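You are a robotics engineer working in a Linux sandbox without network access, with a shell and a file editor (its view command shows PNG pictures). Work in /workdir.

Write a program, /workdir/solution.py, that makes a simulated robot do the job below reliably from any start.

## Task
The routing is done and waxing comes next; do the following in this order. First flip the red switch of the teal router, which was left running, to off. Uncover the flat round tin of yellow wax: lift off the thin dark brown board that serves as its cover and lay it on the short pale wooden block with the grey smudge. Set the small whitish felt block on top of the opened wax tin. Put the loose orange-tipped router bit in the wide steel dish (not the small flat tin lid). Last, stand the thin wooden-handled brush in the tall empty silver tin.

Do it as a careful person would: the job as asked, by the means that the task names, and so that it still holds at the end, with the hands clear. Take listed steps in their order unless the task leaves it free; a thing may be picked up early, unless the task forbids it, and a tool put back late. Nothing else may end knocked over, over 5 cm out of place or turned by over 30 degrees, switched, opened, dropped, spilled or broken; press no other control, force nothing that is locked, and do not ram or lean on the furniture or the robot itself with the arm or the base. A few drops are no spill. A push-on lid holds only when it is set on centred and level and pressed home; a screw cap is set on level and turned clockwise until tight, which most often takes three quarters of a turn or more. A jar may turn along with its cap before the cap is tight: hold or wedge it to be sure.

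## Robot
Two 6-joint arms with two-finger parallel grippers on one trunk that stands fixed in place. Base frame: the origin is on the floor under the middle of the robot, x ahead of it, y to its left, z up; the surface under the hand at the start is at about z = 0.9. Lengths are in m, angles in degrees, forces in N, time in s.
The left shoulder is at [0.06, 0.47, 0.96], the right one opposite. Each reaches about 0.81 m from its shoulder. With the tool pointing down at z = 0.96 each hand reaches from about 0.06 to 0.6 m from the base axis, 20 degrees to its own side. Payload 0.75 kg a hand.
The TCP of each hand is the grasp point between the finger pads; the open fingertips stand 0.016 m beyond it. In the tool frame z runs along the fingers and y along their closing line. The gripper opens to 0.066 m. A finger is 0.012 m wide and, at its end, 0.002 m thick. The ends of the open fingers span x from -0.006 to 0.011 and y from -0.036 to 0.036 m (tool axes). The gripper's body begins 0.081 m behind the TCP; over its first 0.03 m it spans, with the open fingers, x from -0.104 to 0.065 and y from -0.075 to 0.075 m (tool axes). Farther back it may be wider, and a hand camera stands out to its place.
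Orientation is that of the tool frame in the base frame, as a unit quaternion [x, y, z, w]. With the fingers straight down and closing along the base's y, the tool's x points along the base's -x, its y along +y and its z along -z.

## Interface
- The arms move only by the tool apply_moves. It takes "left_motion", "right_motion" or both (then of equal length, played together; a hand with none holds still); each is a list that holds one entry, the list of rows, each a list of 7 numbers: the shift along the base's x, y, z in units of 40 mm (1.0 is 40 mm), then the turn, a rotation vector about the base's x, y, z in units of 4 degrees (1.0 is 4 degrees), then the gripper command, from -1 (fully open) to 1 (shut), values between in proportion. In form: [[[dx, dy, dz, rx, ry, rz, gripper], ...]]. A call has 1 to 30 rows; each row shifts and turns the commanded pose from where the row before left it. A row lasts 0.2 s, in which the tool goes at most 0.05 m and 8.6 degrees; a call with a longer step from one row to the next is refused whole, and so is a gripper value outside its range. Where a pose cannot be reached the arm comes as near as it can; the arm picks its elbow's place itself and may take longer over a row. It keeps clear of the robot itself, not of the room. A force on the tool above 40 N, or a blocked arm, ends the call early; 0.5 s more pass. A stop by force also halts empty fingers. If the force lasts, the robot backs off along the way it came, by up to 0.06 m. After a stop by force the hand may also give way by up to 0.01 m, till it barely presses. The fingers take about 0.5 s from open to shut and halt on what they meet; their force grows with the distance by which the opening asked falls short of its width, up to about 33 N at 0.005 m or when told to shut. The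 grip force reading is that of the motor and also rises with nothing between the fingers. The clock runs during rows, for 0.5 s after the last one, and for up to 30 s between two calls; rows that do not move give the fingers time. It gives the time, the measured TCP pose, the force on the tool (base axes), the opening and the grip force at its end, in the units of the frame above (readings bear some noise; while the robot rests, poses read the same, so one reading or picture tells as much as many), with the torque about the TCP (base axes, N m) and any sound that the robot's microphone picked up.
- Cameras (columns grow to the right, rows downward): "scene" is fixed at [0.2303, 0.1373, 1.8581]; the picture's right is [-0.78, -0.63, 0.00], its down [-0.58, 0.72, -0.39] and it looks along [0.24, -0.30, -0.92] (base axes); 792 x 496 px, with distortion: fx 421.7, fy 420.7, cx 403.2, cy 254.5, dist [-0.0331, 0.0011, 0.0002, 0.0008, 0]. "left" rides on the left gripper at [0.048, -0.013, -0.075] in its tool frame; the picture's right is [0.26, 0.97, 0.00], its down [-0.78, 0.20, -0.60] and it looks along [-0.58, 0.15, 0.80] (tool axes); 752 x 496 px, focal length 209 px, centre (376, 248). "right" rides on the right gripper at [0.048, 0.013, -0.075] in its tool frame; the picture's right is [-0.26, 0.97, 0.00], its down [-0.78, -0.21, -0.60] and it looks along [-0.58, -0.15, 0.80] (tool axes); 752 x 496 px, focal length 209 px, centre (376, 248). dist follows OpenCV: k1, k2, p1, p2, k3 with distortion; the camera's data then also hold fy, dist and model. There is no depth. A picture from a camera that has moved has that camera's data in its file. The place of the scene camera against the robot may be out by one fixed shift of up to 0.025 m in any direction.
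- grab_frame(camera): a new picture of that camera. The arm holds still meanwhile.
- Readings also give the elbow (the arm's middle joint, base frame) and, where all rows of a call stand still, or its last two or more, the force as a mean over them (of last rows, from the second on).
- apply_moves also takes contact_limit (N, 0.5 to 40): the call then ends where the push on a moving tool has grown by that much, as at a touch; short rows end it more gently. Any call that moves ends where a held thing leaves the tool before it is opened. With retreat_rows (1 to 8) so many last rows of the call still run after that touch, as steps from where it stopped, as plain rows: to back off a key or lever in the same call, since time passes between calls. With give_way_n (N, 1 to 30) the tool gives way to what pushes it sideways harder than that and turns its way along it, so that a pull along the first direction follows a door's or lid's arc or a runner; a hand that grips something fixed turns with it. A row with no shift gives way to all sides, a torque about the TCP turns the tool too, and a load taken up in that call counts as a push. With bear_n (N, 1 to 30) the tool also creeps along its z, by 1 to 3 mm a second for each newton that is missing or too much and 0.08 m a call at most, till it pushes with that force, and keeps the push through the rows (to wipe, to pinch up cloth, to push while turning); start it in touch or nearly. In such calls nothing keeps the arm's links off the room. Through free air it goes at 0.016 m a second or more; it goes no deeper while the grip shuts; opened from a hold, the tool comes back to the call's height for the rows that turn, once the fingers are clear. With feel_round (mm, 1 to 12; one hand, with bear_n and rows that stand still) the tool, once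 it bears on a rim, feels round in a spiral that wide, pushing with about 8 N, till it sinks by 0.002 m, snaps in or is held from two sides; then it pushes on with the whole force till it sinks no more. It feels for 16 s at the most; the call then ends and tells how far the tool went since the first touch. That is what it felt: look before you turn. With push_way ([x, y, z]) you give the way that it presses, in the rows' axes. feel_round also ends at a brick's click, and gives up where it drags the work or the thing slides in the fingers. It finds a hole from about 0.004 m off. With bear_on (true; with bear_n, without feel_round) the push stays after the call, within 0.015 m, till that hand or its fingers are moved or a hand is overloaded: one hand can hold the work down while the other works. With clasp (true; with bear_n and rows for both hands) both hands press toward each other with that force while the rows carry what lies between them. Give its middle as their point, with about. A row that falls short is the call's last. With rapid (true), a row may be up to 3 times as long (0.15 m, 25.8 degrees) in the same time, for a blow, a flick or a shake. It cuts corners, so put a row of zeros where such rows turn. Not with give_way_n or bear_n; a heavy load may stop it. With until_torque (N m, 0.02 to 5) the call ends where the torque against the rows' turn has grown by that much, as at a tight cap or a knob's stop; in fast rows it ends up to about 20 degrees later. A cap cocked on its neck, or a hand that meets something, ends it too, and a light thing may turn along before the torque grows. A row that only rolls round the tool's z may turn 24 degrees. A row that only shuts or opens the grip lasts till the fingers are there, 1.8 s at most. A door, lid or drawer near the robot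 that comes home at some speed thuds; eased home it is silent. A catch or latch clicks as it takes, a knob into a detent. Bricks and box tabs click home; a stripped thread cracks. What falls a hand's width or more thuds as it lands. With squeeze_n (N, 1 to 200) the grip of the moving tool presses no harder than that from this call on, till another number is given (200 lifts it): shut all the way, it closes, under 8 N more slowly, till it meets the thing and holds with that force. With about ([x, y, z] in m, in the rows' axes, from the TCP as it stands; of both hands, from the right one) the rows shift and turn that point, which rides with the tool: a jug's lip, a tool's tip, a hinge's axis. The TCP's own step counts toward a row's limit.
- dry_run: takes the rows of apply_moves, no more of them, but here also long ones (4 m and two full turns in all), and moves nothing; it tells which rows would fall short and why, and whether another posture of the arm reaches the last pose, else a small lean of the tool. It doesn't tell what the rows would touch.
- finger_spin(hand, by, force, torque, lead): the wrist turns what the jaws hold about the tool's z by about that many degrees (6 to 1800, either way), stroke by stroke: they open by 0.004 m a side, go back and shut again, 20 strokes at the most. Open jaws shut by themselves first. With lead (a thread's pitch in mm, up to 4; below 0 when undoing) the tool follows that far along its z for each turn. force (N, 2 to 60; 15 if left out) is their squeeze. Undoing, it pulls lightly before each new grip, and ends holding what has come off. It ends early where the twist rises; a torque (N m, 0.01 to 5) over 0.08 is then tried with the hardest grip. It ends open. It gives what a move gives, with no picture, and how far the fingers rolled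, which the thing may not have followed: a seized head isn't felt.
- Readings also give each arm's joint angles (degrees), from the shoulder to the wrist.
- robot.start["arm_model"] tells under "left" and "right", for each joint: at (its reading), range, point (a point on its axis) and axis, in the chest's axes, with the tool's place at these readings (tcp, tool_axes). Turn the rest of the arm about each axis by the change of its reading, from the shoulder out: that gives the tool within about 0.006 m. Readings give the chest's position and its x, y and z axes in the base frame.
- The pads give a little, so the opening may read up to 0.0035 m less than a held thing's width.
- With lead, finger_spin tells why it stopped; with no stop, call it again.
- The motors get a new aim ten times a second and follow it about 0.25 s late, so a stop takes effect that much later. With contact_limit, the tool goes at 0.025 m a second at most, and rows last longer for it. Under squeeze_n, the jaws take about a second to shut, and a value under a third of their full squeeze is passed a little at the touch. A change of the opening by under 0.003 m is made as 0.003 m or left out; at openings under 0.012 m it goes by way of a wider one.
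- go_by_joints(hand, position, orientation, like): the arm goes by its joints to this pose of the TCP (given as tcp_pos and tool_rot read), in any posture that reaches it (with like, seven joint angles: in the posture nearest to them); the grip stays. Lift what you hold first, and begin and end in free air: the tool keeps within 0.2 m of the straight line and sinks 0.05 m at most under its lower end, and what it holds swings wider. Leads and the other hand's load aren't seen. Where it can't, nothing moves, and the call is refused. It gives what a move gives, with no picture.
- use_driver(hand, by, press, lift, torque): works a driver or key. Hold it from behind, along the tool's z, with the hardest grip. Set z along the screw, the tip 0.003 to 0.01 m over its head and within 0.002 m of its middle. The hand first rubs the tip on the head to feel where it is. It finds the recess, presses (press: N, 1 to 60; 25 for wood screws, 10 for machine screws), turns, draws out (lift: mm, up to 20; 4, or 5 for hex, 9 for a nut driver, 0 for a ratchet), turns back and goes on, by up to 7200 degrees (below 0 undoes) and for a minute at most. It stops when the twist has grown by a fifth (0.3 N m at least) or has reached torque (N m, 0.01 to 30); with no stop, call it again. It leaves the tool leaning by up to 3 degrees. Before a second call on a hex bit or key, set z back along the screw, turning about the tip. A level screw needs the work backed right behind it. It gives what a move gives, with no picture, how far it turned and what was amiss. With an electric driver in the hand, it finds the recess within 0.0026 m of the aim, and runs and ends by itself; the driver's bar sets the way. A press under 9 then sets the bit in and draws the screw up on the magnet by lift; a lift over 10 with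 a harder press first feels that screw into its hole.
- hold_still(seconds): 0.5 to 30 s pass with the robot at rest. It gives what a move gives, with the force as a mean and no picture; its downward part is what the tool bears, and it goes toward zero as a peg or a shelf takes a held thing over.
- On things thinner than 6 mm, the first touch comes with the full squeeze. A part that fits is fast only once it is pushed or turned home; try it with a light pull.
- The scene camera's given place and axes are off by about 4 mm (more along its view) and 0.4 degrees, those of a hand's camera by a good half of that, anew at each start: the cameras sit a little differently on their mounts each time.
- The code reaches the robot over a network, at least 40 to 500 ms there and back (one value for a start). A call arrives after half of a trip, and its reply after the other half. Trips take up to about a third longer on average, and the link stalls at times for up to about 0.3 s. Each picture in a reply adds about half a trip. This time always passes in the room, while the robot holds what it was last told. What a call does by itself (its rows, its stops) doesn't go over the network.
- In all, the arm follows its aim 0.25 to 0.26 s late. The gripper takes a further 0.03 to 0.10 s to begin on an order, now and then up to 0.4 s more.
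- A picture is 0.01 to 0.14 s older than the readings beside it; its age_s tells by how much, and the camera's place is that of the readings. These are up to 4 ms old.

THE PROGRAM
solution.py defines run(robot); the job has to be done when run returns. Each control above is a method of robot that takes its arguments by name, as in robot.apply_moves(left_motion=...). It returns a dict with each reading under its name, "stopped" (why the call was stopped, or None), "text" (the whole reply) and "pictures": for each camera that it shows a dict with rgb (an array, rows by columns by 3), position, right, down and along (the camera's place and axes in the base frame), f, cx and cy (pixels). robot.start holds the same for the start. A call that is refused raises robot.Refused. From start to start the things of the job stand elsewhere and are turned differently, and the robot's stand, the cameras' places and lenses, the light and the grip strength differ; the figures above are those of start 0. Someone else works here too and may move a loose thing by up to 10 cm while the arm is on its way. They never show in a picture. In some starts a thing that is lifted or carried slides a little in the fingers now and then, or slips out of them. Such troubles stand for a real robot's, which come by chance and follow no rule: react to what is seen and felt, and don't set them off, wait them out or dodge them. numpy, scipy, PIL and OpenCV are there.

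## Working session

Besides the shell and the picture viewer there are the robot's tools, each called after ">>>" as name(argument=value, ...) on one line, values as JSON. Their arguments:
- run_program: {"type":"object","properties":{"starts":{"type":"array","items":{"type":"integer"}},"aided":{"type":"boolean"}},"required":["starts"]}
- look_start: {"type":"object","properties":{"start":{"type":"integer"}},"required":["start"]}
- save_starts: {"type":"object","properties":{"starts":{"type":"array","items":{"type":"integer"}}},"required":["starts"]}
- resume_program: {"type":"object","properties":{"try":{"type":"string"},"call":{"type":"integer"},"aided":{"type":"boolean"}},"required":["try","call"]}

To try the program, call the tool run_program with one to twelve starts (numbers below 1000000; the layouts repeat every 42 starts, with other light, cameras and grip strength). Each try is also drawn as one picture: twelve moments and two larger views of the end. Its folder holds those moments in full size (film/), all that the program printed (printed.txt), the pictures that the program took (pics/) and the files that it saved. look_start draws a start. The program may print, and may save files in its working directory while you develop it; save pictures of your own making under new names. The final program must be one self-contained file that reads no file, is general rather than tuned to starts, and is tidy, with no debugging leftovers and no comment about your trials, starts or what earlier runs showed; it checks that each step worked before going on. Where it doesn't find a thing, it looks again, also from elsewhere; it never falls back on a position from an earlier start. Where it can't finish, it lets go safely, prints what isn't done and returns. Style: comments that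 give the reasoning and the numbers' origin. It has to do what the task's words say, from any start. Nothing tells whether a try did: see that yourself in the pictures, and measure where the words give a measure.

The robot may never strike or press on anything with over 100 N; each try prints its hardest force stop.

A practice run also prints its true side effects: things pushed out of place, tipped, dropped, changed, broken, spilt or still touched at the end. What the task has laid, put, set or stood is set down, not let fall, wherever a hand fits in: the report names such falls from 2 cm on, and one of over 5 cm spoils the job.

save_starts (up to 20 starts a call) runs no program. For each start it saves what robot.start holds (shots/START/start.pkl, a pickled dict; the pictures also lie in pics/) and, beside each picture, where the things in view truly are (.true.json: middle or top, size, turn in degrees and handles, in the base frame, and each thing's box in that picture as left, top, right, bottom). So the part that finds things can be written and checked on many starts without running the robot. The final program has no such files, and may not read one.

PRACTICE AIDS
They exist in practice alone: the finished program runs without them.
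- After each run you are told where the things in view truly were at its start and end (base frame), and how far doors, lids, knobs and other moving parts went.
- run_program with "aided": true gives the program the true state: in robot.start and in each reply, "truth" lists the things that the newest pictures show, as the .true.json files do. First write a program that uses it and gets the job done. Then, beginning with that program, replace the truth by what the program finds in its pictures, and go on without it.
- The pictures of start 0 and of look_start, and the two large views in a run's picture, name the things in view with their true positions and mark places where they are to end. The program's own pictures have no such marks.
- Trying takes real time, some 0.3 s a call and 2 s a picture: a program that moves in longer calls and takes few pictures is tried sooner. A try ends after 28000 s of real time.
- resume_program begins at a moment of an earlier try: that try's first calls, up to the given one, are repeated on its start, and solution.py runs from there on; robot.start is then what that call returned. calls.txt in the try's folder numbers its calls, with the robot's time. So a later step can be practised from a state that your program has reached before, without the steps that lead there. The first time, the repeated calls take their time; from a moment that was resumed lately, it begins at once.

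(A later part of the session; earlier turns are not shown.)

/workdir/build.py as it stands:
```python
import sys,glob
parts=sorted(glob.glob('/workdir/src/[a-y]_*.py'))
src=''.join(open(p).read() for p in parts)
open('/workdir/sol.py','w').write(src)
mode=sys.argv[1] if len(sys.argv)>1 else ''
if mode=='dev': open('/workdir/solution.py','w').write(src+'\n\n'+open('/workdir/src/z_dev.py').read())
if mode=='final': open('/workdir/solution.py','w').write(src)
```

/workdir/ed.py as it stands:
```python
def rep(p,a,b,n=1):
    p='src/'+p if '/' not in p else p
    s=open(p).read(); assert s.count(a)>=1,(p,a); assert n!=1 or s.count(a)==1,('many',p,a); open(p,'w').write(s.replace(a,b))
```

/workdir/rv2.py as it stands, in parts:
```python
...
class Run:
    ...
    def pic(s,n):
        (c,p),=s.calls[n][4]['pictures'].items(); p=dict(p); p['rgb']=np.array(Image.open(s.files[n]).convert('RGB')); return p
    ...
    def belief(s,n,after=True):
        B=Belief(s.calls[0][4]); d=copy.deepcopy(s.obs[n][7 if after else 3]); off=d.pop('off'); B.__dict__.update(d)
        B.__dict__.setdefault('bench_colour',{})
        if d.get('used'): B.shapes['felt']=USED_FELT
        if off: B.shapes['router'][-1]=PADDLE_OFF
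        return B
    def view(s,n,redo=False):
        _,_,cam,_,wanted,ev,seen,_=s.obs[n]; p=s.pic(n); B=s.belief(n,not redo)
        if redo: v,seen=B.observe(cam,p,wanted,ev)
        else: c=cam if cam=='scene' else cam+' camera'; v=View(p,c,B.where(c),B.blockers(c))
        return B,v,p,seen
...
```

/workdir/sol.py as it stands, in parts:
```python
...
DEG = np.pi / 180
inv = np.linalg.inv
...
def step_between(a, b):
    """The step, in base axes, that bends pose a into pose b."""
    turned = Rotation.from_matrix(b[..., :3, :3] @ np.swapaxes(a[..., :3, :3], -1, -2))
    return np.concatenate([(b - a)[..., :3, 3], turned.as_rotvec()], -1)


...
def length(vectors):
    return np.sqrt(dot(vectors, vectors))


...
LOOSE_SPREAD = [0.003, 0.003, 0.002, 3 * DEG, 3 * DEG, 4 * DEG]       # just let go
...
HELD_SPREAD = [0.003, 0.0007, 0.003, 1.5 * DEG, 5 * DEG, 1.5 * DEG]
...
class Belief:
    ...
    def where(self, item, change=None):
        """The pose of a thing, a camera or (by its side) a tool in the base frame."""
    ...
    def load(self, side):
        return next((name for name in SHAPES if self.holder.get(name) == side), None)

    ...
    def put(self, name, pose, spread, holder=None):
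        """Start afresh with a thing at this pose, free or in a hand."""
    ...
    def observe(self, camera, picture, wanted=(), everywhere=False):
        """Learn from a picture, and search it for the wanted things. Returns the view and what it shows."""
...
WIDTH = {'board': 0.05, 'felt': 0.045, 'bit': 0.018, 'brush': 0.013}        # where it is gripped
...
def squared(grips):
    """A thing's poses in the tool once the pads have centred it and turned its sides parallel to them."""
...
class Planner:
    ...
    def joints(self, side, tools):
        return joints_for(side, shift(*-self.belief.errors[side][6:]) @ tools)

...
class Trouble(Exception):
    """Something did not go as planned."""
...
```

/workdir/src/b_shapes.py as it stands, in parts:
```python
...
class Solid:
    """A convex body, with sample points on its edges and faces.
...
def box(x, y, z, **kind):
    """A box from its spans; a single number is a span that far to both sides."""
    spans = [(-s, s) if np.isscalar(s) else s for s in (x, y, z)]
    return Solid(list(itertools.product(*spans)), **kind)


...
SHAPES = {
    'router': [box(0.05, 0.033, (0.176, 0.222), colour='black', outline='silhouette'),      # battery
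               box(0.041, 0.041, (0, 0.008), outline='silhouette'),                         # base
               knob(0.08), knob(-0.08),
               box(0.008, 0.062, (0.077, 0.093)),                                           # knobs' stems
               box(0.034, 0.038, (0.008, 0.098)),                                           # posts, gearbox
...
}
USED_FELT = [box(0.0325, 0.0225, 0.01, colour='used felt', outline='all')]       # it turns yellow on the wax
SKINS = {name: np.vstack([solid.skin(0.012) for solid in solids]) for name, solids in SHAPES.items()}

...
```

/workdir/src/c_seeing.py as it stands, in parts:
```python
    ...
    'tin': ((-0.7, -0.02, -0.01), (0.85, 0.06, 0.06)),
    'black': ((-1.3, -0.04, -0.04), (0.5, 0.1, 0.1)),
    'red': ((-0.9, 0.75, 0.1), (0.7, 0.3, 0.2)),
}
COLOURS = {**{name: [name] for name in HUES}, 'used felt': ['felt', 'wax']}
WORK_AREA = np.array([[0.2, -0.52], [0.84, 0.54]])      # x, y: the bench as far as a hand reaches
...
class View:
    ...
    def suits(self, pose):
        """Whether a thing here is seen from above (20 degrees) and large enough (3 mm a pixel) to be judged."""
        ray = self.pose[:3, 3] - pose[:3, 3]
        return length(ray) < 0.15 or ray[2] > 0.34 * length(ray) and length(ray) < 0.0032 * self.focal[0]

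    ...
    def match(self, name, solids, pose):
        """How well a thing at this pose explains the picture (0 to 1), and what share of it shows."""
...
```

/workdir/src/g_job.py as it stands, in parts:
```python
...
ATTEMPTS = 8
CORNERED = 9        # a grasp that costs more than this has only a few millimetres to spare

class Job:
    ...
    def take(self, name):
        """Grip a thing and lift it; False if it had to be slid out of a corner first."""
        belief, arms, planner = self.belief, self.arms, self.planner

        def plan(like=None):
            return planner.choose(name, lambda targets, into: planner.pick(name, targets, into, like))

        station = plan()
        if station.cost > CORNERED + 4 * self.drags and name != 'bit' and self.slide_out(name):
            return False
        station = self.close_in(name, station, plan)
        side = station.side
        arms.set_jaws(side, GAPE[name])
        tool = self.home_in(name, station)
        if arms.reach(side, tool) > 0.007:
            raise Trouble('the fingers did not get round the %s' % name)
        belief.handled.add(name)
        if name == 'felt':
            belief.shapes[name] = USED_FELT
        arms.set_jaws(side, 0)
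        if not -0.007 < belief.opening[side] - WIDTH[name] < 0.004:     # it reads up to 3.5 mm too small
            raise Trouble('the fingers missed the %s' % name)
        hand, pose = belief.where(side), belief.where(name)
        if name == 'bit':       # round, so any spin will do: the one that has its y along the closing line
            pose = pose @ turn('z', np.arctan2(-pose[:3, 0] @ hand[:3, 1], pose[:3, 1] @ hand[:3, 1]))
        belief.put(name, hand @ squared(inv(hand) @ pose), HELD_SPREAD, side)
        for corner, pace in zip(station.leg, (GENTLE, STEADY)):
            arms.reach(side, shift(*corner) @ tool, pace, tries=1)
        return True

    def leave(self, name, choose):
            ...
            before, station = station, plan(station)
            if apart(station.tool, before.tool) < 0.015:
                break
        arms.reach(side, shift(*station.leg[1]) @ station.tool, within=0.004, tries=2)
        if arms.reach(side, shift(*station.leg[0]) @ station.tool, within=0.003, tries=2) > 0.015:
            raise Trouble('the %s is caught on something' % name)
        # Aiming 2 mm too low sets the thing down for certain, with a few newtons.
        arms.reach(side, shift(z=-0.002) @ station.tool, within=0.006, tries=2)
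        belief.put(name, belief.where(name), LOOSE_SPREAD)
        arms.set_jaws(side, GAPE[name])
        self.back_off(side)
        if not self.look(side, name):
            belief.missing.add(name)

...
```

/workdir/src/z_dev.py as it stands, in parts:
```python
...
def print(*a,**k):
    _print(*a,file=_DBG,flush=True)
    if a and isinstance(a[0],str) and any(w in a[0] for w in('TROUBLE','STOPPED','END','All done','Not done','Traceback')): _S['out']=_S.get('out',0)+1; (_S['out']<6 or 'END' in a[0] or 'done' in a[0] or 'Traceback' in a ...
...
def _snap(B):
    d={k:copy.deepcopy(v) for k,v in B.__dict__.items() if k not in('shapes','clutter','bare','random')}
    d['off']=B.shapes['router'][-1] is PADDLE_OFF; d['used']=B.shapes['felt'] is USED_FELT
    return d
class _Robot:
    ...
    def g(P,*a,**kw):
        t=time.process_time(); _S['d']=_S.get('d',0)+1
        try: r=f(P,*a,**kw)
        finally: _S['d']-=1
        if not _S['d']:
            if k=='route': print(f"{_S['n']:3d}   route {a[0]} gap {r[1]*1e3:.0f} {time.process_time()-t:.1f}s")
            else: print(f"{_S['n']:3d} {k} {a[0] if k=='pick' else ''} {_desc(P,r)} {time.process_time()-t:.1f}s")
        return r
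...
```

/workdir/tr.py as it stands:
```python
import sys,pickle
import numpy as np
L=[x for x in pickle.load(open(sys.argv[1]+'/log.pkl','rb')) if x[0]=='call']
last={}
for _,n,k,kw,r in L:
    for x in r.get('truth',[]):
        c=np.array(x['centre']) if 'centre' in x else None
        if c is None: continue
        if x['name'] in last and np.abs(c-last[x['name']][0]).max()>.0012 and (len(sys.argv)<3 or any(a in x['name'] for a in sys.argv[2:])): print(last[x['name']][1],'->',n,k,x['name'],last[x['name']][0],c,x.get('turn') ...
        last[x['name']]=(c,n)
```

```bash
cd /workdir; export OMP_NUM_THREADS=1; ./d 10.13 60 95; cat cz.py; cat rv2.py; cat mc.py
```

```text
 61   reach x2 miss 1.6 [ 0.4  0.4 -1.2] F [2.0, -0.7, 6.8]
 62   reach x1 miss 2.8 [ 0.7 -0.2  2.5] F [7.2, -2.7, 13.9]
 64   reach x1 miss 2.6 [ 0.8 -0.1 -2.2] F [0.9, -0.6, -7.8]
 65 t138 look left 0.2s  felt 0.74/1.0 mv3 e[ 4  6 -1] 
 67 t143 look scene 0.8s  bit 0.47/1.0 mv1 e[5 4 0] 
 67 pick bit right cost 6.3 az 9 tilt 72 q [ 53  40  77 -93  41 110] into dish leg [ 0  0 62] 0.1s
 67 pick bit right cost 5.9 az 9 tilt 72 q [ 53  40  77 -93  41 110] into bench leg [ 0  0 62] 0.1s
 70 t157 look right 0.1s  bit? 0.06/1.0 mv2 e[7 5 0] 
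 70 TROUBLE the bit is not where it was
 71   reach x1 miss 2.6 [ 0.4 -2.4 -0.6] F [8.0, 16.3, -4.6]
 73 t165 look scene 0.8s  board 0.88/0.7 mv0 e[5 8 0] block 0.49/0.5 mv0 e[6 7 0] tall tin 0.85/1.0 mv0 e[7 5 0] bit 0.49/1.0 mv3 e[7 5 0] brush 0.75/0.9 mv0 e[6 6 0] 
 73 pick bit right cost 7.9 az -2 tilt 72 q [ 56  47  64 -82  54 103] into dish leg [ 0  0 62] 0.1s
 73 pick bit right cost 7.5 az -2 tilt 72 q [ 56  47  64 -82  54 103] into bench leg [ 0  0 62] 0.1s
 75 t173 look right 0.1s  bit? 0.06/1.0 mv0 e[7 5 0] 
 75 TROUBLE the bit is not where it was
 77 t179 look scene 0.8s  board 0.88/0.7 mv0 e[5 8 0] block 0.48/0.5 mv0 e[6 7 0] tall tin 0.85/1.0 mv0 e[7 5 0] bit 0.48/1.0 mv0 e[7 5 0] brush 0.76/0.9 mv0 e[6 6 0] 
 77 pick bit right cost 8.0 az -2 tilt 72 q [ 56  47  63 -82  55 103] into dish leg [ 0  0 62] 0.1s
 77 pick bit right cost 7.7 az -2 tilt 72 q [ 56  47  63 -82  55 103] into bench leg [ 0  0 62] 0.1s
 79 t187 look right 0.1s  bit? 0.18/1.0 mv3 e[4 4 0] 
 79 TROUBLE the bit is not where it was
 81 t194 look scene 0.8s  bit 0.49/1.0 mv0 e[4 4 0] 
 81 pick bit right cost 8.0 az -2 tilt 72 q [ 56  46  65 -82  54 104] into dish leg [ 0  0 62] 0.1s
 81 pick bit right cost 8.1 az -2 tilt 72 q [ 56  46  65 -82  54 104] into bench leg [ 0  0 62] 0.1s
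 83 t201 look right 0.1s  bit? 0.25/1.0 mv0 e[4 4 0] 
 83 TROUBLE the bit is not where it was
 85 t208 look scene 0.8s  bit 0.48/1.0 mv0 e[4 4 0] 
 85 pick bit right cost 9.5 az 13 tilt 72 q [ 52  38  80 -97  37 113] into dish leg [ 0  0 62] 0.1s
 85 pick bit right cost 9.0 az -2 tilt 72 q [ 56  46  65 -83  54 104] into bench leg [ 0  0 62] 0.1s
 88 t222 look right 0.1s  bit? 0.25/1.0 mv0 e[4 4 0] 
 88 TROUBLE the bit is not where it was
 89   reach x1 miss 2.6 [-0.8 -1.  -1.8] F [8.9, 14.7, -4.8]
 92 t236 look scene 0.8s  bit 0.48/1.0 mv0 e[4 4 0] 
 92 pick bit right cost 9.3 az -2 tilt 72 q [ 56  46  65 -82  54 103] into dish leg [ 0  0 62] 0.1s
 92 pick bit right cost 7.6 az -2 tilt 72 q [ 56  46  65 -82  54 103] into bench leg [ 0  0 62] 0.1s
 94 t244 look right 0.1s  bit? 0.20/1.0 mv0 e[4 4 0] 
 94 TROUBLE the bit is not where it was
"""cz.py run:n,n name half scale : raw and overlaid crops"""
from rv2 import *
ims=[]; name=sys.argv[2]; h=int(sys.argv[3]); sc=300//(2*h) or 1
for a in sys.argv[1].split('+'):
    r,ns=a.split(':'); R=Run(r)
    for n in map(int,ns.split(',')):
        B,v,p,seen=R.view(n,'redo' in sys.argv); c=np.clip(v.pixels(B.where(name)[None,:3,3])[0],h,v.size-h).astype(int)*sc
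        im=draw(B,v,p,seen,sc,1.3); B.poses={k:x for k,x in B.poses.items() if k not in SHAPES}; raw=draw(B,v,p,seen,sc,1.3)
        col=np.vstack([i[c[1]-h*sc:c[1]+h*sc,c[0]-h*sc:c[0]+h*sc] for i in (raw,im)]); cv2.putText(col,f'{r}:{n}',(4,16),0,.5,(255,255,255),1); ims.append(col)
cv2.imwrite('v/a.png',np.hstack(ims))
"""rv2.py run n1,n2,.. [redo] [crop name] : draw belief after those looks"""
import sys,pickle,glob,json,time
from sol import *
from PIL import Image
np.set_printoptions(precision=2,suppress=True,linewidth=220)
TN={'router':'plunge router','board':'walnut scrap','wax tin':'open wax tin','block':'maple offcut','dish':'steel parts dish','tall tin':'brush tin','bit':'widest router bit','brush':'glue brush','felt':'hard felt block'}
def rundir(r): return r if '/' in r else glob.glob('runs/%03d_start%s'%(int(r.split('.')[0]),r.split('.')[1]))[0]
class Run:
    def __init__(s,r):
        s.dir=rundir(r); s.log=pickle.load(open(s.dir+'/log.pkl','rb'))
        s.calls={e[1]:e for e in s.log if e[0]=='call'}; s.obs={e[1]:e for e in s.log if e[0]=='obs'}
        s.files=dict(zip([n for n,e in s.calls.items() if e[2]=='grab_frame'],[f for f in sorted(glob.glob(s.dir+'/pics/*.png'),key=lambda f:int(f.split('/')[-1].split('_')[0])) if '/000_' not in f]))
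    def pic(s,n):
        (c,p),=s.calls[n][4]['pictures'].items(); p=dict(p); p['rgb']=np.array(Image.open(s.files[n]).convert('RGB')); return p
    def truth(s,n): return {x['name']:x for x in s.calls[n][4].get('truth',[])}
    def belief(s,n,after=True):
        B=Belief(s.calls[0][4]); d=copy.deepcopy(s.obs[n][7 if after else 3]); off=d.pop('off'); B.__dict__.update(d)
        B.__dict__.setdefault('bench_colour',{})
        if d.get('used'): B.shapes['felt']=USED_FELT
        if off: B.shapes['router'][-1]=PADDLE_OFF
        return B
    def view(s,n,redo=False):
        _,_,cam,_,wanted,ev,seen,_=s.obs[n]; p=s.pic(n); B=s.belief(n,not redo)
        if redo: v,seen=B.observe(cam,p,wanted,ev)
        else: c=cam if cam=='scene' else cam+' camera'; v=View(p,c,B.where(c),B.blockers(c))
        return B,v,p,seen
def draw(B,view,pic,seen=(),sc=1,gain=1):
    im=cv2.resize(np.ascontiguousarray(np.clip(255*(pic['rgb'][:,:,::-1]/255.)**(1/gain),0,255).astype(np.uint8)),None,fx=sc,fy=sc,interpolation=cv2.INTER_CUBIC)
    for n in B.things():
        P,T,sh=view.outline(n,B.shapes[n],B.where(n))
        col=(0,0,255) if n in B.missing else (0,255,0) if n in seen else (0,255,255)
        for q in view.pixels(place(B.where(n),P))*sc: cv2.circle(im,(int(q[0]),int(q[1])),1 if sc>1 else 0,col,-1)
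    return im
if __name__=='__main__':
    ims=[]; redo='redo' in sys.argv; crop=sys.argv[sys.argv.index('crop')+1] if 'crop' in sys.argv else None
    for a in sys.argv[1].split('+'):
        r,ns=a.split(':'); R=Run(r)
        for n in map(int,ns.split(',')):
            B,v,p,seen=R.view(n,redo); sc=2 if crop else 1; im=draw(B,v,p,seen,sc,1.3)
            if crop:
                pt=place(B.where('router'),np.array([[-.045,0,.135]])) if crop=='switch' else B.where(crop)[None,:3,3]
                c=np.clip(v.pixels(pt)[0]*sc,200,v.size*sc-200).astype(int); im=im[c[1]-200:c[1]+200,c[0]-200:c[0]+200].copy()
            else: im=cv2.resize(im,(640,int(640*im.shape[0]/im.shape[1])),interpolation=cv2.INTER_AREA); im=cv2.copyMakeBorder(im,0,423-im.shape[0],0,0,0)
            cv2.putText(im,f'{r}:{n}',(4,16),0,.55,(255,255,255),1); ims.append(im)
    nc=min(len(ims),3 if crop else 2)
    while len(ims)%nc: ims.append(ims[0]*0)
    cv2.imwrite('v/a.png',np.vstack([np.hstack(ims[i:i+nc]) for i in range(0,len(ims),nc)]))
"""mc.py run:n,n name : edge and colour parts of the match"""
from rv2 import *
def parts(v,name,solids,pose):
    out=''
    e=v.match(name,[Solid(s.corners,None,s.outline,s.hollow) for s in solids],pose); out+='edge %.2f share %.2f'%(e[0]/.5**.5,e[1])
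    for solid in solids:
        if solid.colour:
            points, normals = place(pose, solid.spots[0]), rotate(pose, solid.spots[1])
            lit = dot(unit(v.pose[:3, 3] - points), normals) > 0.25
            lit &= (normals[:, 2] > 0.6) | (solid.outline != 'all')
            points = points[lit][v.shows(points[lit], without=name)]
            if len(points):
                c=sample(v.colours, v.pixels(points)[None])[0]; out+=f' | {solid.colour} {len(c)} {np.median(c,0)} lk {likeness(c,solid.colour).mean():.2f}'
    return out
if __name__=='__main__':
  for a in sys.argv[1].split('+'):
    r,ns=a.split(':'); R=Run(r)
    for n in map(int,ns.split(',')):
        B,v,p,seen=R.view(n); name=sys.argv[2]
        print(r,n,parts(v,name,B.shapes[name],B.where(name)))
```

```bash
cd /workdir; export OMP_NUM_THREADS=1; python3 mc.py 10.13:70,75,79,83 bit; python3 cz.py 10.13:70,75,79,83 bit 75
```

```text
10.13 70 edge 0.20 share 1.00 | orange 98 [ 0.06 -0.03 -0.01] lk 0.10
10.13 75 edge 0.15 share 1.00 | orange 84 [-0.94 -0.    0.12] lk 0.17
10.13 79 edge 0.32 share 1.00 | orange 87 [-1.1   0.31  0.38] lk 0.29
10.13 83 edge 0.42 share 1.00 | orange 84 [-1.12  0.36  0.45] lk 0.35
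```

View /workdir/v/a.png

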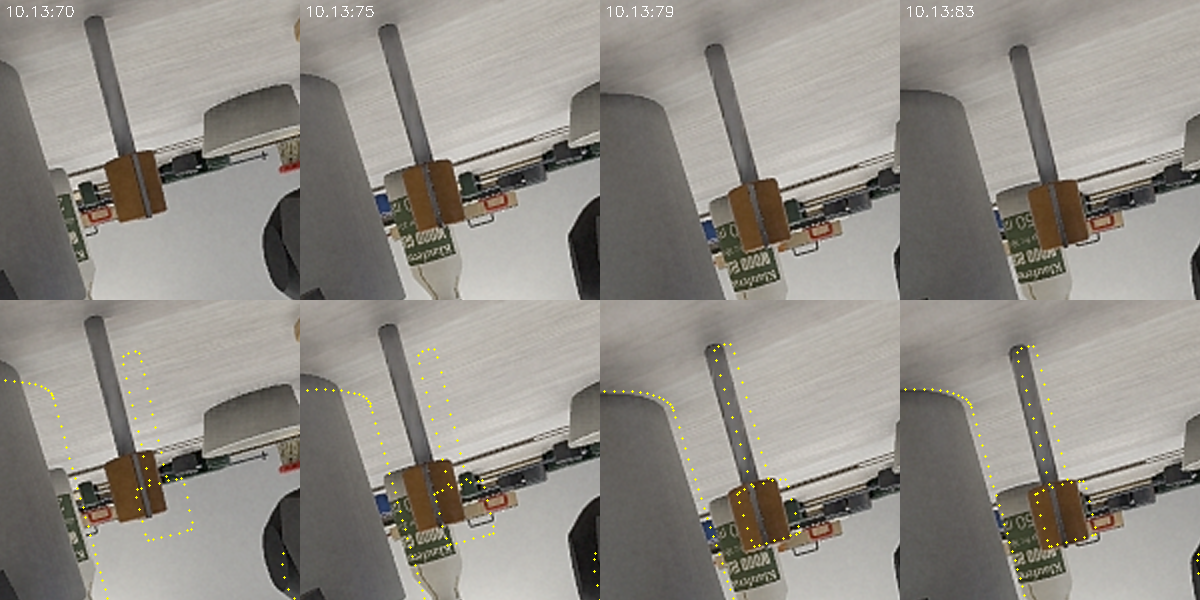

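```bash
cd /workdir; export OMP_NUM_THREADS=1; ./d 10.13 0 67 150 | grep -E "look|pick|flip" | cut -c1-150; cat > e1.py <<'E'
from rv2 import *
R=Run('10.13')
for n in sorted(R.obs):
    if R.obs[n][2]=='right':
        B=R.belief(n); s=B.slots['right']
        print(n,np.round(B.joints['right']/DEG),'err',np.r_[B.errors['right'][:6]/DEG,B.errors['right'][6:]*1e3],'sd',np.sqrt(np.diag(B.covariance)[s])[:6]/DEG,R.obs[n][6])
E
python3 e1.py | cut -c1-230; python3 rv2.py 10.13:70,83
```

```text
  3 t6 look scene 9.6s  router 0.63/1.0 mv99 e board 0.89/1.0 mv99 e[18 10  0] wax tin 0.64/0.6 mv99 e[19  7  0] block 0.75/0.8 mv99 e[19  9  0] dish 
  5 t20 look left 0.7s  router 0.64/0.6 mv10 e[9 5 0] board 0.91/1.0 mv10 e[9 6 0] wax tin 0.40/0.6 mv10 e[10  4  0] block 0.73/0.8 mv10 e[10  6  0] d
  8 t29 look right 0.3s  dish 0.86/0.9 mv7 e[4 9 0] tall tin 0.56/1.0 mv6 e[6 8 0] bit 0.67/0.5 mv5 e[7 9 0] felt 0.71/1.0 mv6 e[ 6 12  0] 
 10 t33 look scene 0.3s  router 0.63/1.0 mv1 e board 0.88/1.0 mv1 e[ 8 11  0] wax tin 0.64/0.6 mv0 e[9 9 0] block 0.75/0.8 mv0 e[ 9 10  0] dish 0.85/1
 10 flip  left cost 0.2 az -1 tilt 65 q [ 55  19  86 -70  52  -1] into None leg [ -4   0 -26] 0.0s
 12 t40 look left 0.2s  router 0.54/0.9 mv3 e[5 8 0] 
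 12 flip  left cost 0.5 az 0 tilt 65 q [ 56  20  84 -69  53   0] into None leg [ -4   0 -26] 0.0s
 16 t45 look left 0.2s  router 0.53/0.7 mv1 e[4 8 0] 
 23 t56 look left 0.2s  router 0.56/0.9 mv2 e[4 7 1] 
 25 t63 look scene 0.3s  board 0.89/1.0 mv0 e[3 7 0] block 0.75/0.8 mv0 e[4 8 0] 
 25 pick board left cost 2.8 az -100 tilt 24 q [ 7 16 94 25 73 79] into block leg [ 0  0 62] 1.1s
 27 t68 look left 0.1s  board 0.89/0.8 mv2 e[5 7 0] 
 27 pick board left cost 2.7 az -90 tilt 24 q [ 7 13 98 26 68 87] into block leg [ 0  0 62] 0.3s
 29 t71 look left 0.1s  board 0.89/0.8 mv0 e[5 8 1] 
 34 t79 look left 0.1s  board 0.89/0.7 mv6 e[5 7 1] 
 36 t83 look left 0.2s  board 0.91/0.7 mv4 e[5 7 1] block 0.70/0.7 mv2 e[5 6 0] 
 38 t86 look left 0.2s  board 0.93/0.7 mv2 e[5 5 0] block 0.89/0.3 mv1 e[5 6 0] 
 44 t98 look left 0.2s  board 0.92/0.9 mv1 e[4 6 0] 
 46 t103 look scene 0.7s  felt 0.81/1.0 mv1 e[3 6 0] 
 46 pick felt left cost 0.2 az 162 tilt 0 q [ 53  23  86   0  72 -22] into wax tin leg [ 0  0 62] 0.2s
 48 t109 look left 0.4s  felt 0.57/1.0 mv2 e[4 5 0] 
 48 pick felt left cost 0.3 az 162 tilt 0 q [ 53  23  85   0  72 -22] into wax tin leg [ 0  0 62] 0.2s
 50 t112 look left 0.1s  felt 0.63/1.0 mv2 e[ 3  4 -1] 
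 55 t120 look left 0.4s  felt 0.60/0.9 mv1 e[ 4  4 -1] 
 57 t124 look left 0.3s  wax tin 0.75/0.7 mv1 e[ 4  6 -1] felt 0.56/0.9 mv2 e[5 5 0] 
 59 t127 look left 0.3s  wax tin 0.74/0.6 mv0 e[ 4  6 -1] felt 0.52/0.9 mv1 e[4 6 0] 
 65 t138 look left 0.2s  felt 0.74/1.0 mv3 e[ 4  6 -1] 
 67 t143 look scene 0.8s  bit 0.47/1.0 mv1 e[5 4 0] 
 67 pick bit right cost 6.3 az 9 tilt 72 q [ 53  40  77 -93  41 110] into dish leg [ 0  0 62] 0.1s
 67 pick bit right cost 5.9 az 9 tilt 72 q [ 53  40  77 -93  41 110] into bench leg [ 0  0 62] 0.1s
8 [33.  4. 77. -1. 83.  3.] err [-0.74 -0.    0.1   3.43 -0.09 -1.82  1.06 -2.59 -0.46] sd [0.53 0.47 0.58 0.34 0.62 0.75] ['dish', 'tall tin', 'bit', 'felt']
70 [ 60.  31.  90. -96.  46. 118.] err [-1.53  0.03  0.71  3.98 -0.32 -3.51  0.17 -5.83  3.71] sd [0.47 0.45 0.58 0.46 0.67 0.7 ] []
75 [ 64.  39.  74. -86.  60. 111.] err [-1.53  0.04  0.7   3.99 -0.32 -3.54  0.2  -5.83  3.73] sd [0.48 0.46 0.59 0.51 0.7  0.73] []
79 [ 64.  39.  75. -85.  60. 111.] err [-0.96 -0.45  0.16  3.56  0.53 -2.41  1.57 -4.99  0.16] sd [0.33 0.4  0.55 0.33 0.42 0.54] ['brush']
83 [ 63.  38.  76. -85.  59. 110.] err [-1.01 -0.4   0.01  3.66  0.6  -2.47  1.72 -4.44 -0.3 ] sd [0.32 0.4  0.54 0.3  0.42 0.53] ['brush']
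88 [  58.   28.   94. -101.   41.  120.] err [-0.85 -0.25 -0.13  4.02  0.64 -1.62  1.57 -5.56 -2.44] sd [0.33 0.4  0.54 0.4  0.5  0.6 ] []
94 [ 63.  38.  76. -86.  59. 109.] err [-0.89 -0.26 -0.27  3.79  0.84 -1.55  1.75 -5.25 -2.49] sd [0.33 0.4  0.54 0.35 0.47 0.63] ['brush']
98 [ 63.  38.  76. -85.  59. 108.] err [-0.89 -0.22 -0.32  3.8   0.91 -1.54  1.77 -5.13 -2.64] sd [0.33 0.4  0.53 0.32 0.46 0.63] ['brush']
102 [ 63.  37.  77. -86.  59. 109.] err [-0.89 -0.18 -0.37  3.78  0.96 -1.55  1.8  -5.03 -2.75] sd [0.32 0.4  0.53 0.31 0.46 0.63] ['brush']
```

View /workdir/v/a.png

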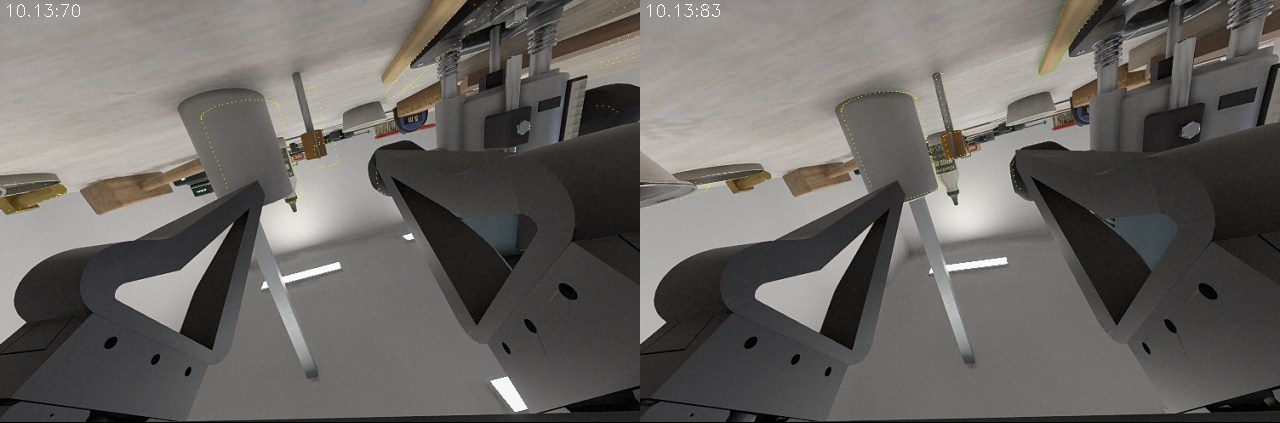

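```bash
cd /workdir; export OMP_NUM_THREADS=1; python3 - <<'E'
from ed import rep
rep('c_seeing.py','''        """Whether a thing here is seen from above (20 degrees) and large enough (3 mm a pixel) to be judged."""
        ray = self.pose[:3, 3] - pose[:3, 3]
        return length(ray) < 0.15 or''','''        """Whether a thing here can be judged: close by, or seen from above (20 degrees) at 3 mm a pixel or finer."""
        ray = self.pose[:3, 3] - pose[:3, 3]
        return length(ray) < 0.23 or''')
E
python3 build.py; python3 cz.py 10.13:70,75,79 bit 100 redo;  cat > e1.py <<'E'
from rv2 import *
R=Run('10.13')
for n in (70,75,79):
    B,v,p,seen=R.view(n,True); print(n,np.r_[B.errors['right'][:6]/DEG,B.errors['right'][6:]*1e3],seen,v.match('bit',B.shapes['bit'],B.where('bit')))
E
python3 e1.py
```

```text
70 [-1.19 -0.38 -0.18  3.36  0.52 -2.63  3.61 -3.12 -2.54] ['router', 'tall tin', 'bit', 'brush'] (np.float64(0.5059980291210658), np.float64(1.0))
75 [-1.38 -0.64  0.19  3.65  0.06 -2.7   3.53 -2.53 -1.58] ['tall tin', 'bit', 'brush'] (np.float64(0.5277176629020408), np.float64(1.0))
79 [-1.37 -0.64  0.22  3.65  0.02 -2.7   3.49 -2.74 -1.39] ['tall tin', 'bit', 'brush'] (np.float64(0.5283974944628245), np.float64(1.0))
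```

View /workdir/v/a.png

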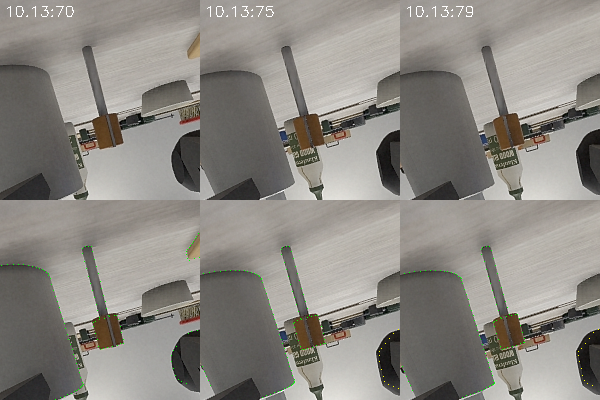

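```bash
cd /workdir; export OMP_NUM_THREADS=1; ./d 10.1 46 62 200; grep -h "shut" runs/010_start1/dbg.txt | tr '\n' ';'; grep -h "pick felt" runs/010_start1/dbg.txt | cut -c1-110 | tail -8; python3 tr.py runs/010_start1 felt | head -20; grep -l "hard felt" shots/*/pics/*scene*.true.json | head -40 | xargs -I{} python3 -c "
import json,sys
for x in (lambda d: d if isinstance(d,list) else d.get('things',d))(json.load(open('{}'))):
    if x['name']=='hard felt block': print(x['size'],end=' ')
" | cut -c1-600
```

```text
 47   reach x1 miss 5.1 [-1.5 -2.5 -3.6] F [27.0, -4.5, 2.2]
 48 t112 look left 0.1s  board 0.95/1.0 mv3 e[ 1 14  1] 
 50 t117 look scene 0.7s  board 0.92/1.0 mv1 e[ 1 13  2] wax tin 0.80/1.0 mv1 e[ 1  9 -1] block 0.54/0.8 mv1 e[ 3 16  0] tall tin 0.85/1.0 mv0 e[11  6  0] bit 0.75/1.0 mv2 e[6 8 0] felt 0.75/1.0 mv2 e
 50 pick felt left cost 3.3 az 8 tilt 19 q [ 55  41  56 -17  75 -84] into wax tin leg [-16  -2  59] 0.5s
 53 t128 look left 0.2s  felt 0.74/1.0 mv2 e[ 5  8 -1] 
 53 pick felt left cost 3.3 az 7 tilt 19 q [ 55  40  57 -17  74 -85] into wax tin leg [-16  -2  59] 0.2s
 54   reach x1 miss 2.3 [ 0.8 -1.5 -0.5] F [-3.7, 3.3, 3.5]
 55 t131 look left 0.1s  felt 0.76/1.0 mv1 e[ 6  8 -1] 
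 57   reach x2 miss 1.3 [-0.4 -0.8 -0.3] F [7.8, -14.2, 12.4]
 58   shut 49.5
 58 TROUBLE the fingers missed the felt
 60   reach x1 miss 2.8 [ 0.9  1.7 -1.2] F [0.9, 0.3, -9.2]
 13   shut 0.0; 36   shut 48.8; 58   shut 49.5; 72   shut 49.5; 84   shut 49.5; 98   shut 49.2;110   shut 49.2;125   shut 48.8;151   shut 15.8;175   shut 12.9; 77 pick felt left cost 3.3 az 17 tilt 26 q [ 58  41  58 -26  75 -78] into wax tin leg [ 0  0 62] 0.4s
 80 pick felt left cost 3.4 az 16 tilt 26 q [ 58  41  58 -26  75 -79] into wax tin leg [ 0  0 62] 0.2s
 89 pick felt left cost 3.5 az -11 tilt 12 q [ 52  40  58  -8  74 -89] into wax tin leg [-10   2  61] 0.3s
 92 pick felt left cost 3.6 az -12 tilt 12 q [ 52  40  58  -8  73 -90] into wax tin leg [-10   2  61] 0.2s
103 pick felt left cost 3.5 az 18 tilt 26 q [ 57  41  59 -26  75 -78] into wax tin leg [ 0  0 62] 0.3s
106 pick felt left cost 3.4 az 16 tilt 26 q [ 57  41  59 -26  74 -80] into wax tin leg [ 0  0 62] 0.2s
115 pick felt left cost 3.6 az 17 tilt 26 q [ 58  41  58 -26  75 -78] into wax tin leg [ 0  0 62] 0.3s
118 pick felt left cost 3.3 az 16 tilt 26 q [ 58  41  58 -26  74 -80] into wax tin leg [ 0  0 62] 0.2s
124 -> 125 apply_moves hard felt block [0.435 0.032 0.91 ] [0.437 0.032 0.91 ] None
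125 -> 126 apply_moves hard felt block [0.437 0.032 0.91 ] [0.437 0.031 0.914] None
126 -> 127 apply_moves hard felt block [0.437 0.031 0.914] [0.433 0.029 0.97 ] None
128 -> 129 apply_moves hard felt block [0.433 0.029 0.971] [0.383 0.158 1.   ] None
129 -> 130 apply_moves hard felt block [0.383 0.158 1.   ] [0.37  0.224 1.002] None
131 -> 132 apply_moves hard felt block [0.369 0.224 1.002] [0.459 0.188 1.005] None
133 -> 134 apply_moves hard felt block [0.46  0.188 1.004] [0.458 0.19  1.002] None
134 -> 135 apply_moves hard felt block [0.458 0.19  1.002] [0.46  0.191 0.957] None
135 -> 136 apply_moves hard felt block [0.46  0.191 0.957] [0.459 0.188 0.954] None
136 -> 137 apply_moves hard felt block [0.459 0.188 0.954] [0.458 0.188 0.942] None
137 -> 138 apply_moves hard felt block [0.458 0.188 0.942] [0.459 0.188 0.94 ] None
[0.065, 0.045, 0.02] [0.065, 0.045, 0.02] [0.065, 0.045, 0.02] [0.065, 0.045, 0.02] [0.065, 0.045, 0.02] [0.065, 0.045, 0.02] [0.065, 0.045, 0.02] [0.065, 0.045, 0.02] [0.065, 0.045, 0.02] [0.065, 0.045, 0.02] [0.065, 0.045, 0.02] [0.065, 0.045, 0.02] [0.065, 0.045, 0.02] [0.065, 0.045, 0.02] [0.065, 0.045, 0.02] [0.065, 0.045, 0.02] [0.065, 0.045, 0.02] [0.065, 0.045, 0.02] [0.065, 0.045, 0.02] [0.065, 0.045, 0.02] [0.065, 0.045, 0.02] [0.065, 0.045, 0.02] [0.065, 0.045, 0.02] [0.065, 0.045, 0.02] [0.065, 0.045, 0.02] [0.065, 0.045, 0.02] [0.065, 0.045, 0.02] [0.065, 0.045, 0.02] [0.065, 0.04
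```

```bash
cd /workdir; export OMP_NUM_THREADS=1; ./d 10.1 118 140 200; cat > e1.py <<'E'
from rv2 import *
R=Run('10.1')
for n in sorted(R.obs):
    if n in (55,122,128,131,133):
        B=R.belief(n); g=inv(B.where('left'))@B.where('felt'); print(n,g[:3,3]*1e3,'felt y in tool',g[:3,1],'z',g[:3,2])
E
python3 e1.py; python3 rv2.py 10.1:55,128 crop felt
```

```text
118 t284 look left 0.2s  felt 0.80/1.0 mv3 e[ 6  8 -3] 
118 pick felt left cost 3.3 az 16 tilt 26 q [ 58  41  58 -26  74 -80] into wax tin leg [ 0  0 62] 0.2s
120   reach x2 miss 1.3 [ 0.9 -0.5 -0.4] F [-15.0, 23.4, -4.8]
121 t288 look left 0.2s  felt 0.74/1.0 mv2 e[ 7  6 -3] 
124   reach x3 miss 3.6 [ 0.3 -1.8  2.3] F [14.9, -27.0, 4.0]
125   shut 48.8
126   reach x1 miss 6.8 [ 1.1  0.5 -6.2] F [-15.3, 24.9, -3.8]
127   reach x1 miss 3.2 [-2.5 -1.6  0.4] F [2.8, -4.4, -6.0]
128 t300 look left 0.3s  felt 0.78/1.0 mv11 e[ 7  7 -5] 
128 leave  left cost 0.0 az -64 tilt 26 q [ 27  12  99  21  49 133] into wax tin leg [ 0  0 62] 0.0s
131 t312 look left 0.2s  wax tin 0.79/0.8 mv2 e[ 2  9 -1] felt 0.65/1.0 mv6 e[ 3  8 -1] 
131 leave  left cost 0.4 az -71 tilt 25 q [ 27  14  96  21  54 134] into wax tin leg [ 0  0 62] 0.0s
133 t314 look left 0.2s  wax tin? 0.00/0.0 mv0 e[ 1  9 -1] felt 0.70/1.0 mv4 e[ 3  9 -2] 
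133 leave  left cost 0.2 az -75 tilt 26 q [ 25  14  96  25  54 131] into wax tin leg [ 0  0 62] 0.0s
134   reach x1 miss 2.2 [-1.   0.9 -1.4] F [14.1, -8.3, 1.8]
136   reach x2 miss 1.9 [-0.4 -1.6 -0.4] F [-15.9, 7.6, -3.6]
137   reach x1 miss 2.9 [-0.9 -1.7  1.6] F [4.9, -1.1, 12.6]
139   reach x1 miss 2.2 [0.8 1.6 0.6] F [-0.5, -0.6, -10.1]
140 t326 look left 0.2s  felt 0.81/1.0 mv3 e[ 2 10 -1] 
55 [ 2.35 -0.18 45.64] felt y in tool [-0.14 -0.97 -0.2 ] z [ 0.27  0.16 -0.95]
128 [ 0.77 -0.24 18.93] felt y in tool [-0.14 -0.99 -0.07] z [ 0.44  0.   -0.9 ]
131 [ 0.88 -0.73 16.72] felt y in tool [-0.14 -0.98 -0.13] z [ 0.41  0.06 -0.91]
133 [ 0.52 -1.04 16.78] felt y in tool [-0.14 -0.98 -0.17] z [ 0.43  0.09 -0.9 ]
```

View /workdir/v/a.png

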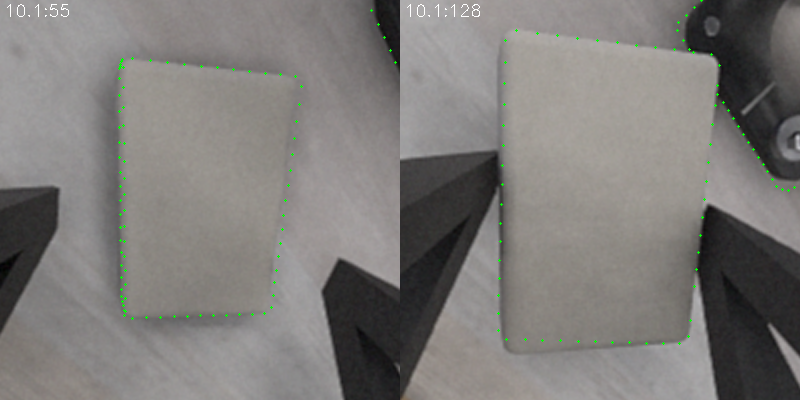

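```bash
cd /workdir; export OMP_NUM_THREADS=1; python3 - <<'E'
from ed import rep
rep('g_job.py','''        if not -0.007 < belief.opening[side] - WIDTH[name] < 0.004:     # it reads up to 3.5 mm too small
            raise Trouble('the fingers missed the %s' % name)
''','''        excess = belief.opening[side] - WIDTH[name]
        if not -0.007 < excess < 0.01:      # it reads up to 3.5 mm too small, and a thing held askew is wider
            raise Trouble('the fingers missed the %s' % name)
''')
rep('g_job.py','''        belief.put(name, hand @ squared(inv(hand) @ pose), HELD_SPREAD, side)
''','''        grip = inv(hand) @ pose
        spread = HELD_SPREAD + np.abs(step_between(grip, squared(grip))) / 2
        belief.put(name, hand @ (grip if excess > 0.0025 else squared(grip)), spread, side)
''')
E
python3 build.py; grep -n "brush" runs/010_start0/dbg.txt | grep look | tail -32 | head -14 | cut -c1-260
```

```text
3:  3 t8 look scene 9.8s  router 0.64/1.0 mv99 e board 0.90/1.0 mv99 e[-9 10  0] wax tin 0.59/0.5 mv99 e[-10  10   0] block 0.81/1.0 mv99 e[-7 12  0] dish 0.71/1.0 mv99 e[-9  3  0] tall tin 0.81/1.0 mv99 e[-5  4  0] bit 0.54/1.0 mv99 e[-10   5   0] brush 0.74/
8:  8 t29 look right 0.5s  router 0.67/0.5 mv15 e[-1  7  0] wax tin 0.63/0.4 mv14 e[-2  8  0] dish 0.57/0.7 mv18 e[3 3 0] tall tin 0.56/0.5 mv18 e[5 7 0] bit 0.68/1.0 mv28 e[1 3 0] brush 0.75/1.0 mv17 e[1 5 0] 
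113:104 t211 look scene 1.3s  board 0.88/1.0 mv0 e[ 3 10  2] block 0.59/1.0 mv1 e[ 2 11  1] tall tin 0.78/1.0 mv0 e[7 6 0] brush 0.75/1.0 mv1 e[4 4 0] felt 0.66/1.0 mv1 e[1 8 0] 
116:106 t217 look right 0.2s  brush 0.79/1.0 mv1 e[5 4 0] 
119:109 t220 look right 0.2s  brush 0.70/1.0 mv1 e[4 3 0] 
124:114 t227 look right 0.4s  brush 0.58/0.5 mv4 e[4 4 1] 
127:116 t234 look right 0.4s  tall tin? 0.00/0.0 mv0 e[7 6 0] brush 0.52/0.5 mv4 e[7 8 4] 
128:117 t234 look scene 0.2s  tall tin 0.78/1.0 mv1 e[8 6 0] brush 0.56/0.9 mv4 e[6 7 5] 
131:119 t236 look right 0.4s  tall tin? 0.00/0.0 mv0 e[8 6 0] brush 0.60/0.5 mv4 e[6 7 3] 
137:126 t250 look right 1.4s  brush 0.12/0.7 mv40 e[25 18 10] 
139:129 t263 look scene 2.6s  board 0.88/1.0 mv1 e[ 3 10  1] block 0.59/1.0 mv0 e[ 2 12  0] tall tin?! 0.30/1.0 mv0 e[8 6 0] brush?! 0.04/1.0 mv0 e[25 18 10] 
140:130 t263 look scene 2.8s  board 0.88/1.0 mv0 e[ 3 10  1] block 0.58/1.0 mv0 e[ 2 12  0] tall tin?! 0.30/1.0 mv0 e[8 6 0] brush?! 0.04/1.0 mv0 e[25 18 10] felt 0.65/1.0 mv1 e[2 8 0] 
141:131 t263 look scene 2.6s  board 0.88/1.0 mv0 e[ 3 10  1] block 0.59/1.0 mv0 e[ 2 12  0] tall tin?! 0.29/1.0 mv0 e[8 6 0] bit 0.54/1.0 mv1 e[ 6  1 -3] brush?! 0.04/1.0 mv0 e[25 18 10] felt 0.65/1.0 mv0 e[2 8 0] 
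142:132 t263 look scene 2.5s  board 0.88/1.0 mv0 e[ 3 10  1] block 0.59/1.0 mv0 e[ 2 12  0] tall tin?! 0.31/1.0 mv0 e[8 6 0] brush?! 0.04/1.0 mv0 e[25 18 10] felt 0.65/1.0 mv0 e[2 8 0] 
```

```bash
cd /workdir; export OMP_NUM_THREADS=1; python3 mc.py 10.0:117,129+10.1:10+10.22:10 "tall tin"; for s in 1 22 26 32; do tail -4 runs/010_start$s/dbg.txt | grep look | tail -1 | cut -c1-200; done; grep -n "TROUBLE\|brush [0-9]" runs/010_start0/dbg.txt | sed -n 12,24p | cut -c1-120;  python3 cz.py 10.0:117,126,129 "tall tin" 50
```

```text
10.0 117 edge 0.92 share 1.00 | tin 53 [-1.28 -0.03 -0.01] lk 0.70
10.0 129 edge 0.84 share 1.00 | tin 53 [-1.36  0.04  0.09] lk 0.13
10.1 10 edge 0.95 share 1.00 | tin 53 [-0.21 -0.02 -0.03] lk 0.81
10.22 10 edge 0.89 share 1.00 | tin 53 [-0.63 -0.03 -0.02] lk 0.82
196 t441 look scene 1.9s  board 0.92/1.0 mv0 e[ 3 13  2] wax tin 0.66/1.0 mv0 e[ 1  9 -1] block 0.48/0.8 mv0 e[ 3 13  0] tall tin 0.80/1.0 mv0 e[11  6  0] bit 0.67/1.0 mv1 e[ 8  4 -4] brush 0.33/1.0 m
140 t286 look scene 2.2s  brush 0.07/1.0 mv0 e[11 15 10] 
123 t254 look scene 2.1s  board 0.89/1.0 mv0 e[ 8 -2  0] tall tin 0.60/1.0 mv1 e[  2 -10   0] bit 0.70/1.0 mv0 e[ 3 12  7] brush 0.17/1.0 mv0 e[-10   6  10] 
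131 t253 look scene 2.0s  brush 0.28/1.0 mv0 e[-6 -3 -1] 
180:169 TROUBLE the tall tin is nowhere to be seen
183:171 t387 look scene 2.5s  board 0.88/1.0 mv0 e[ 3 10  1] block 0.59/1.0 mv1 e[ 2 10  0] tall tin?! 0.29/1.0 mv0 e[8 
217:204 TROUBLE the tall tin is nowhere to be seen
220:206 t489 look scene 2.6s  board 0.88/1.0 mv0 e[3 9 1] block 0.59/1.0 mv0 e[ 2 10  1] tall tin?! 0.29/1.0 mv0 e[8 5 0
233:215 TROUBLE no hand can get at the brush
236:217 t517 look scene 2.7s  board 0.88/1.0 mv0 e[3 9 1] block 0.59/1.0 mv0 e[ 2 10  0] tall tin?! 0.15/0.8 mv0 e[-292 
242:219 TROUBLE no hand can get at the brush
245:221 t533 look scene 2.6s  board 0.88/1.0 mv0 e[4 9 1] block 0.58/1.0 mv0 e[ 2 10  0] tall tin?! 0.13/0.7 mv0 e[-268 
251:223 TROUBLE no hand can get at the brush
254:225 t543 look scene 2.6s  board 0.88/1.0 mv0 e[4 9 1] block 0.58/1.0 mv0 e[ 2 10  0] tall tin 0.31/0.8 mv1 e[-329  -
258:225 TROUBLE no hand can get at the brush
260:226 t543 look scene 2.0s  board 0.88/1.0 mv0 e[4 9 1] block 0.59/1.0 mv0 e[ 2 10  0] tall tin 0.31/0.8 mv0 e[-330  -
264:226 TROUBLE no hand can get at the brush
```

View /workdir/v/a.png

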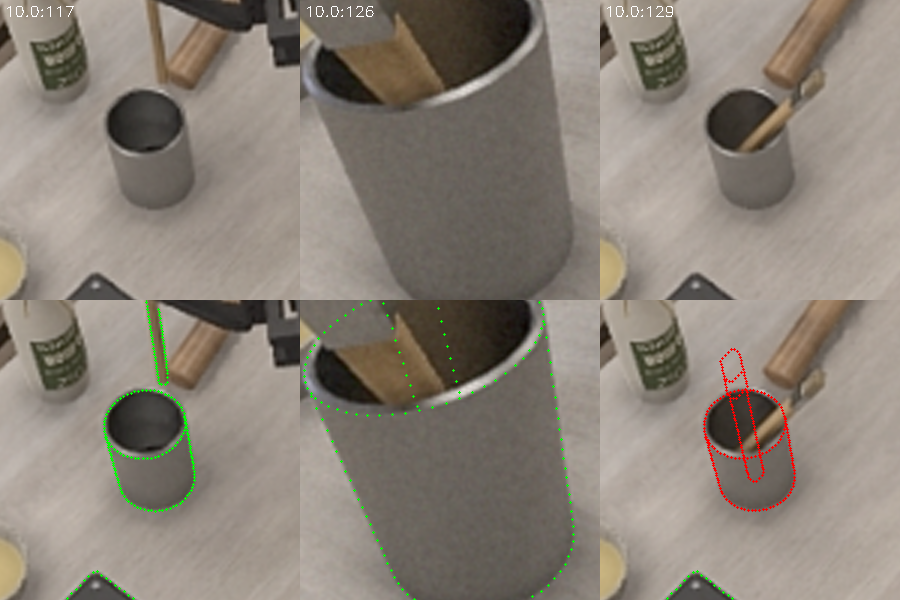

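```bash
cd /workdir; export OMP_NUM_THREADS=1; python3 - <<'E'
from ed import rep
rep('b_shapes.py','''USED_FELT = [box(0.0325, 0.0225, 0.01, colour='used felt', outline='all')]       # it turns yellow on the wax
''','''# Two things change their looks with the job: wax stains the felt, and the brush tints the tin's inside.
USED_FELT = [Solid(SHAPES['felt'][0].corners, 'used felt', 'all')]
FILLED_TIN = [Solid(SHAPES['tall tin'][0].corners, 'filled tin', 'all', hollow=True)]
''')
rep('c_seeing.py','''    'black': (''','''    'tinted tin': ((-1.2, 0.05, 0.1), (0.7, 0.06, 0.1)),
    'black': (''')
rep('c_seeing.py',"""'used felt': ['felt', 'wax']}""","""'used felt': ['felt', 'wax'],
           'filled tin': ['tin', 'tinted tin', 'beech']}""")
rep('g_job.py','''        belief.put(name, belief.where(name), LOOSE_SPREAD)
''','''        belief.put(name, belief.where(name), LOOSE_SPREAD)
        if station.into == 'tall tin':
            belief.shapes['tall tin'] = FILLED_TIN
''')
rep('g_job.py','CORNERED = 9 ','CORNERED = 7 ')
rep('z_dev.py',"d['used']=B.shapes['felt'] is USED_FELT","d['used']=B.shapes['felt'] is USED_FELT; d['filled']=B.shapes['tall tin'] is FILLED_TIN")
rep('./rv2.py',"        if off:","        if d.get('filled'): B.shapes['tall tin']=FILLED_TIN\n        if off:")
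E
python3 build.py dev; cat > e1.py <<'E'
from rv2 import *
R=Run('10.0'); n=129
B=R.belief(n,False); B.shapes['tall tin']=FILLED_TIN
v,seen=B.observe('scene',R.pic(n),R.obs[n][4]); print(seen,v.match('tall tin',FILLED_TIN,B.where('tall tin')))
E
python3 e1.py
```

```text
['router', 'board', 'wax tin', 'block', 'dish', 'tall tin', 'bit', 'felt', 'brush'] (np.float64(0.7256914705966943), np.float64(1.0))
```

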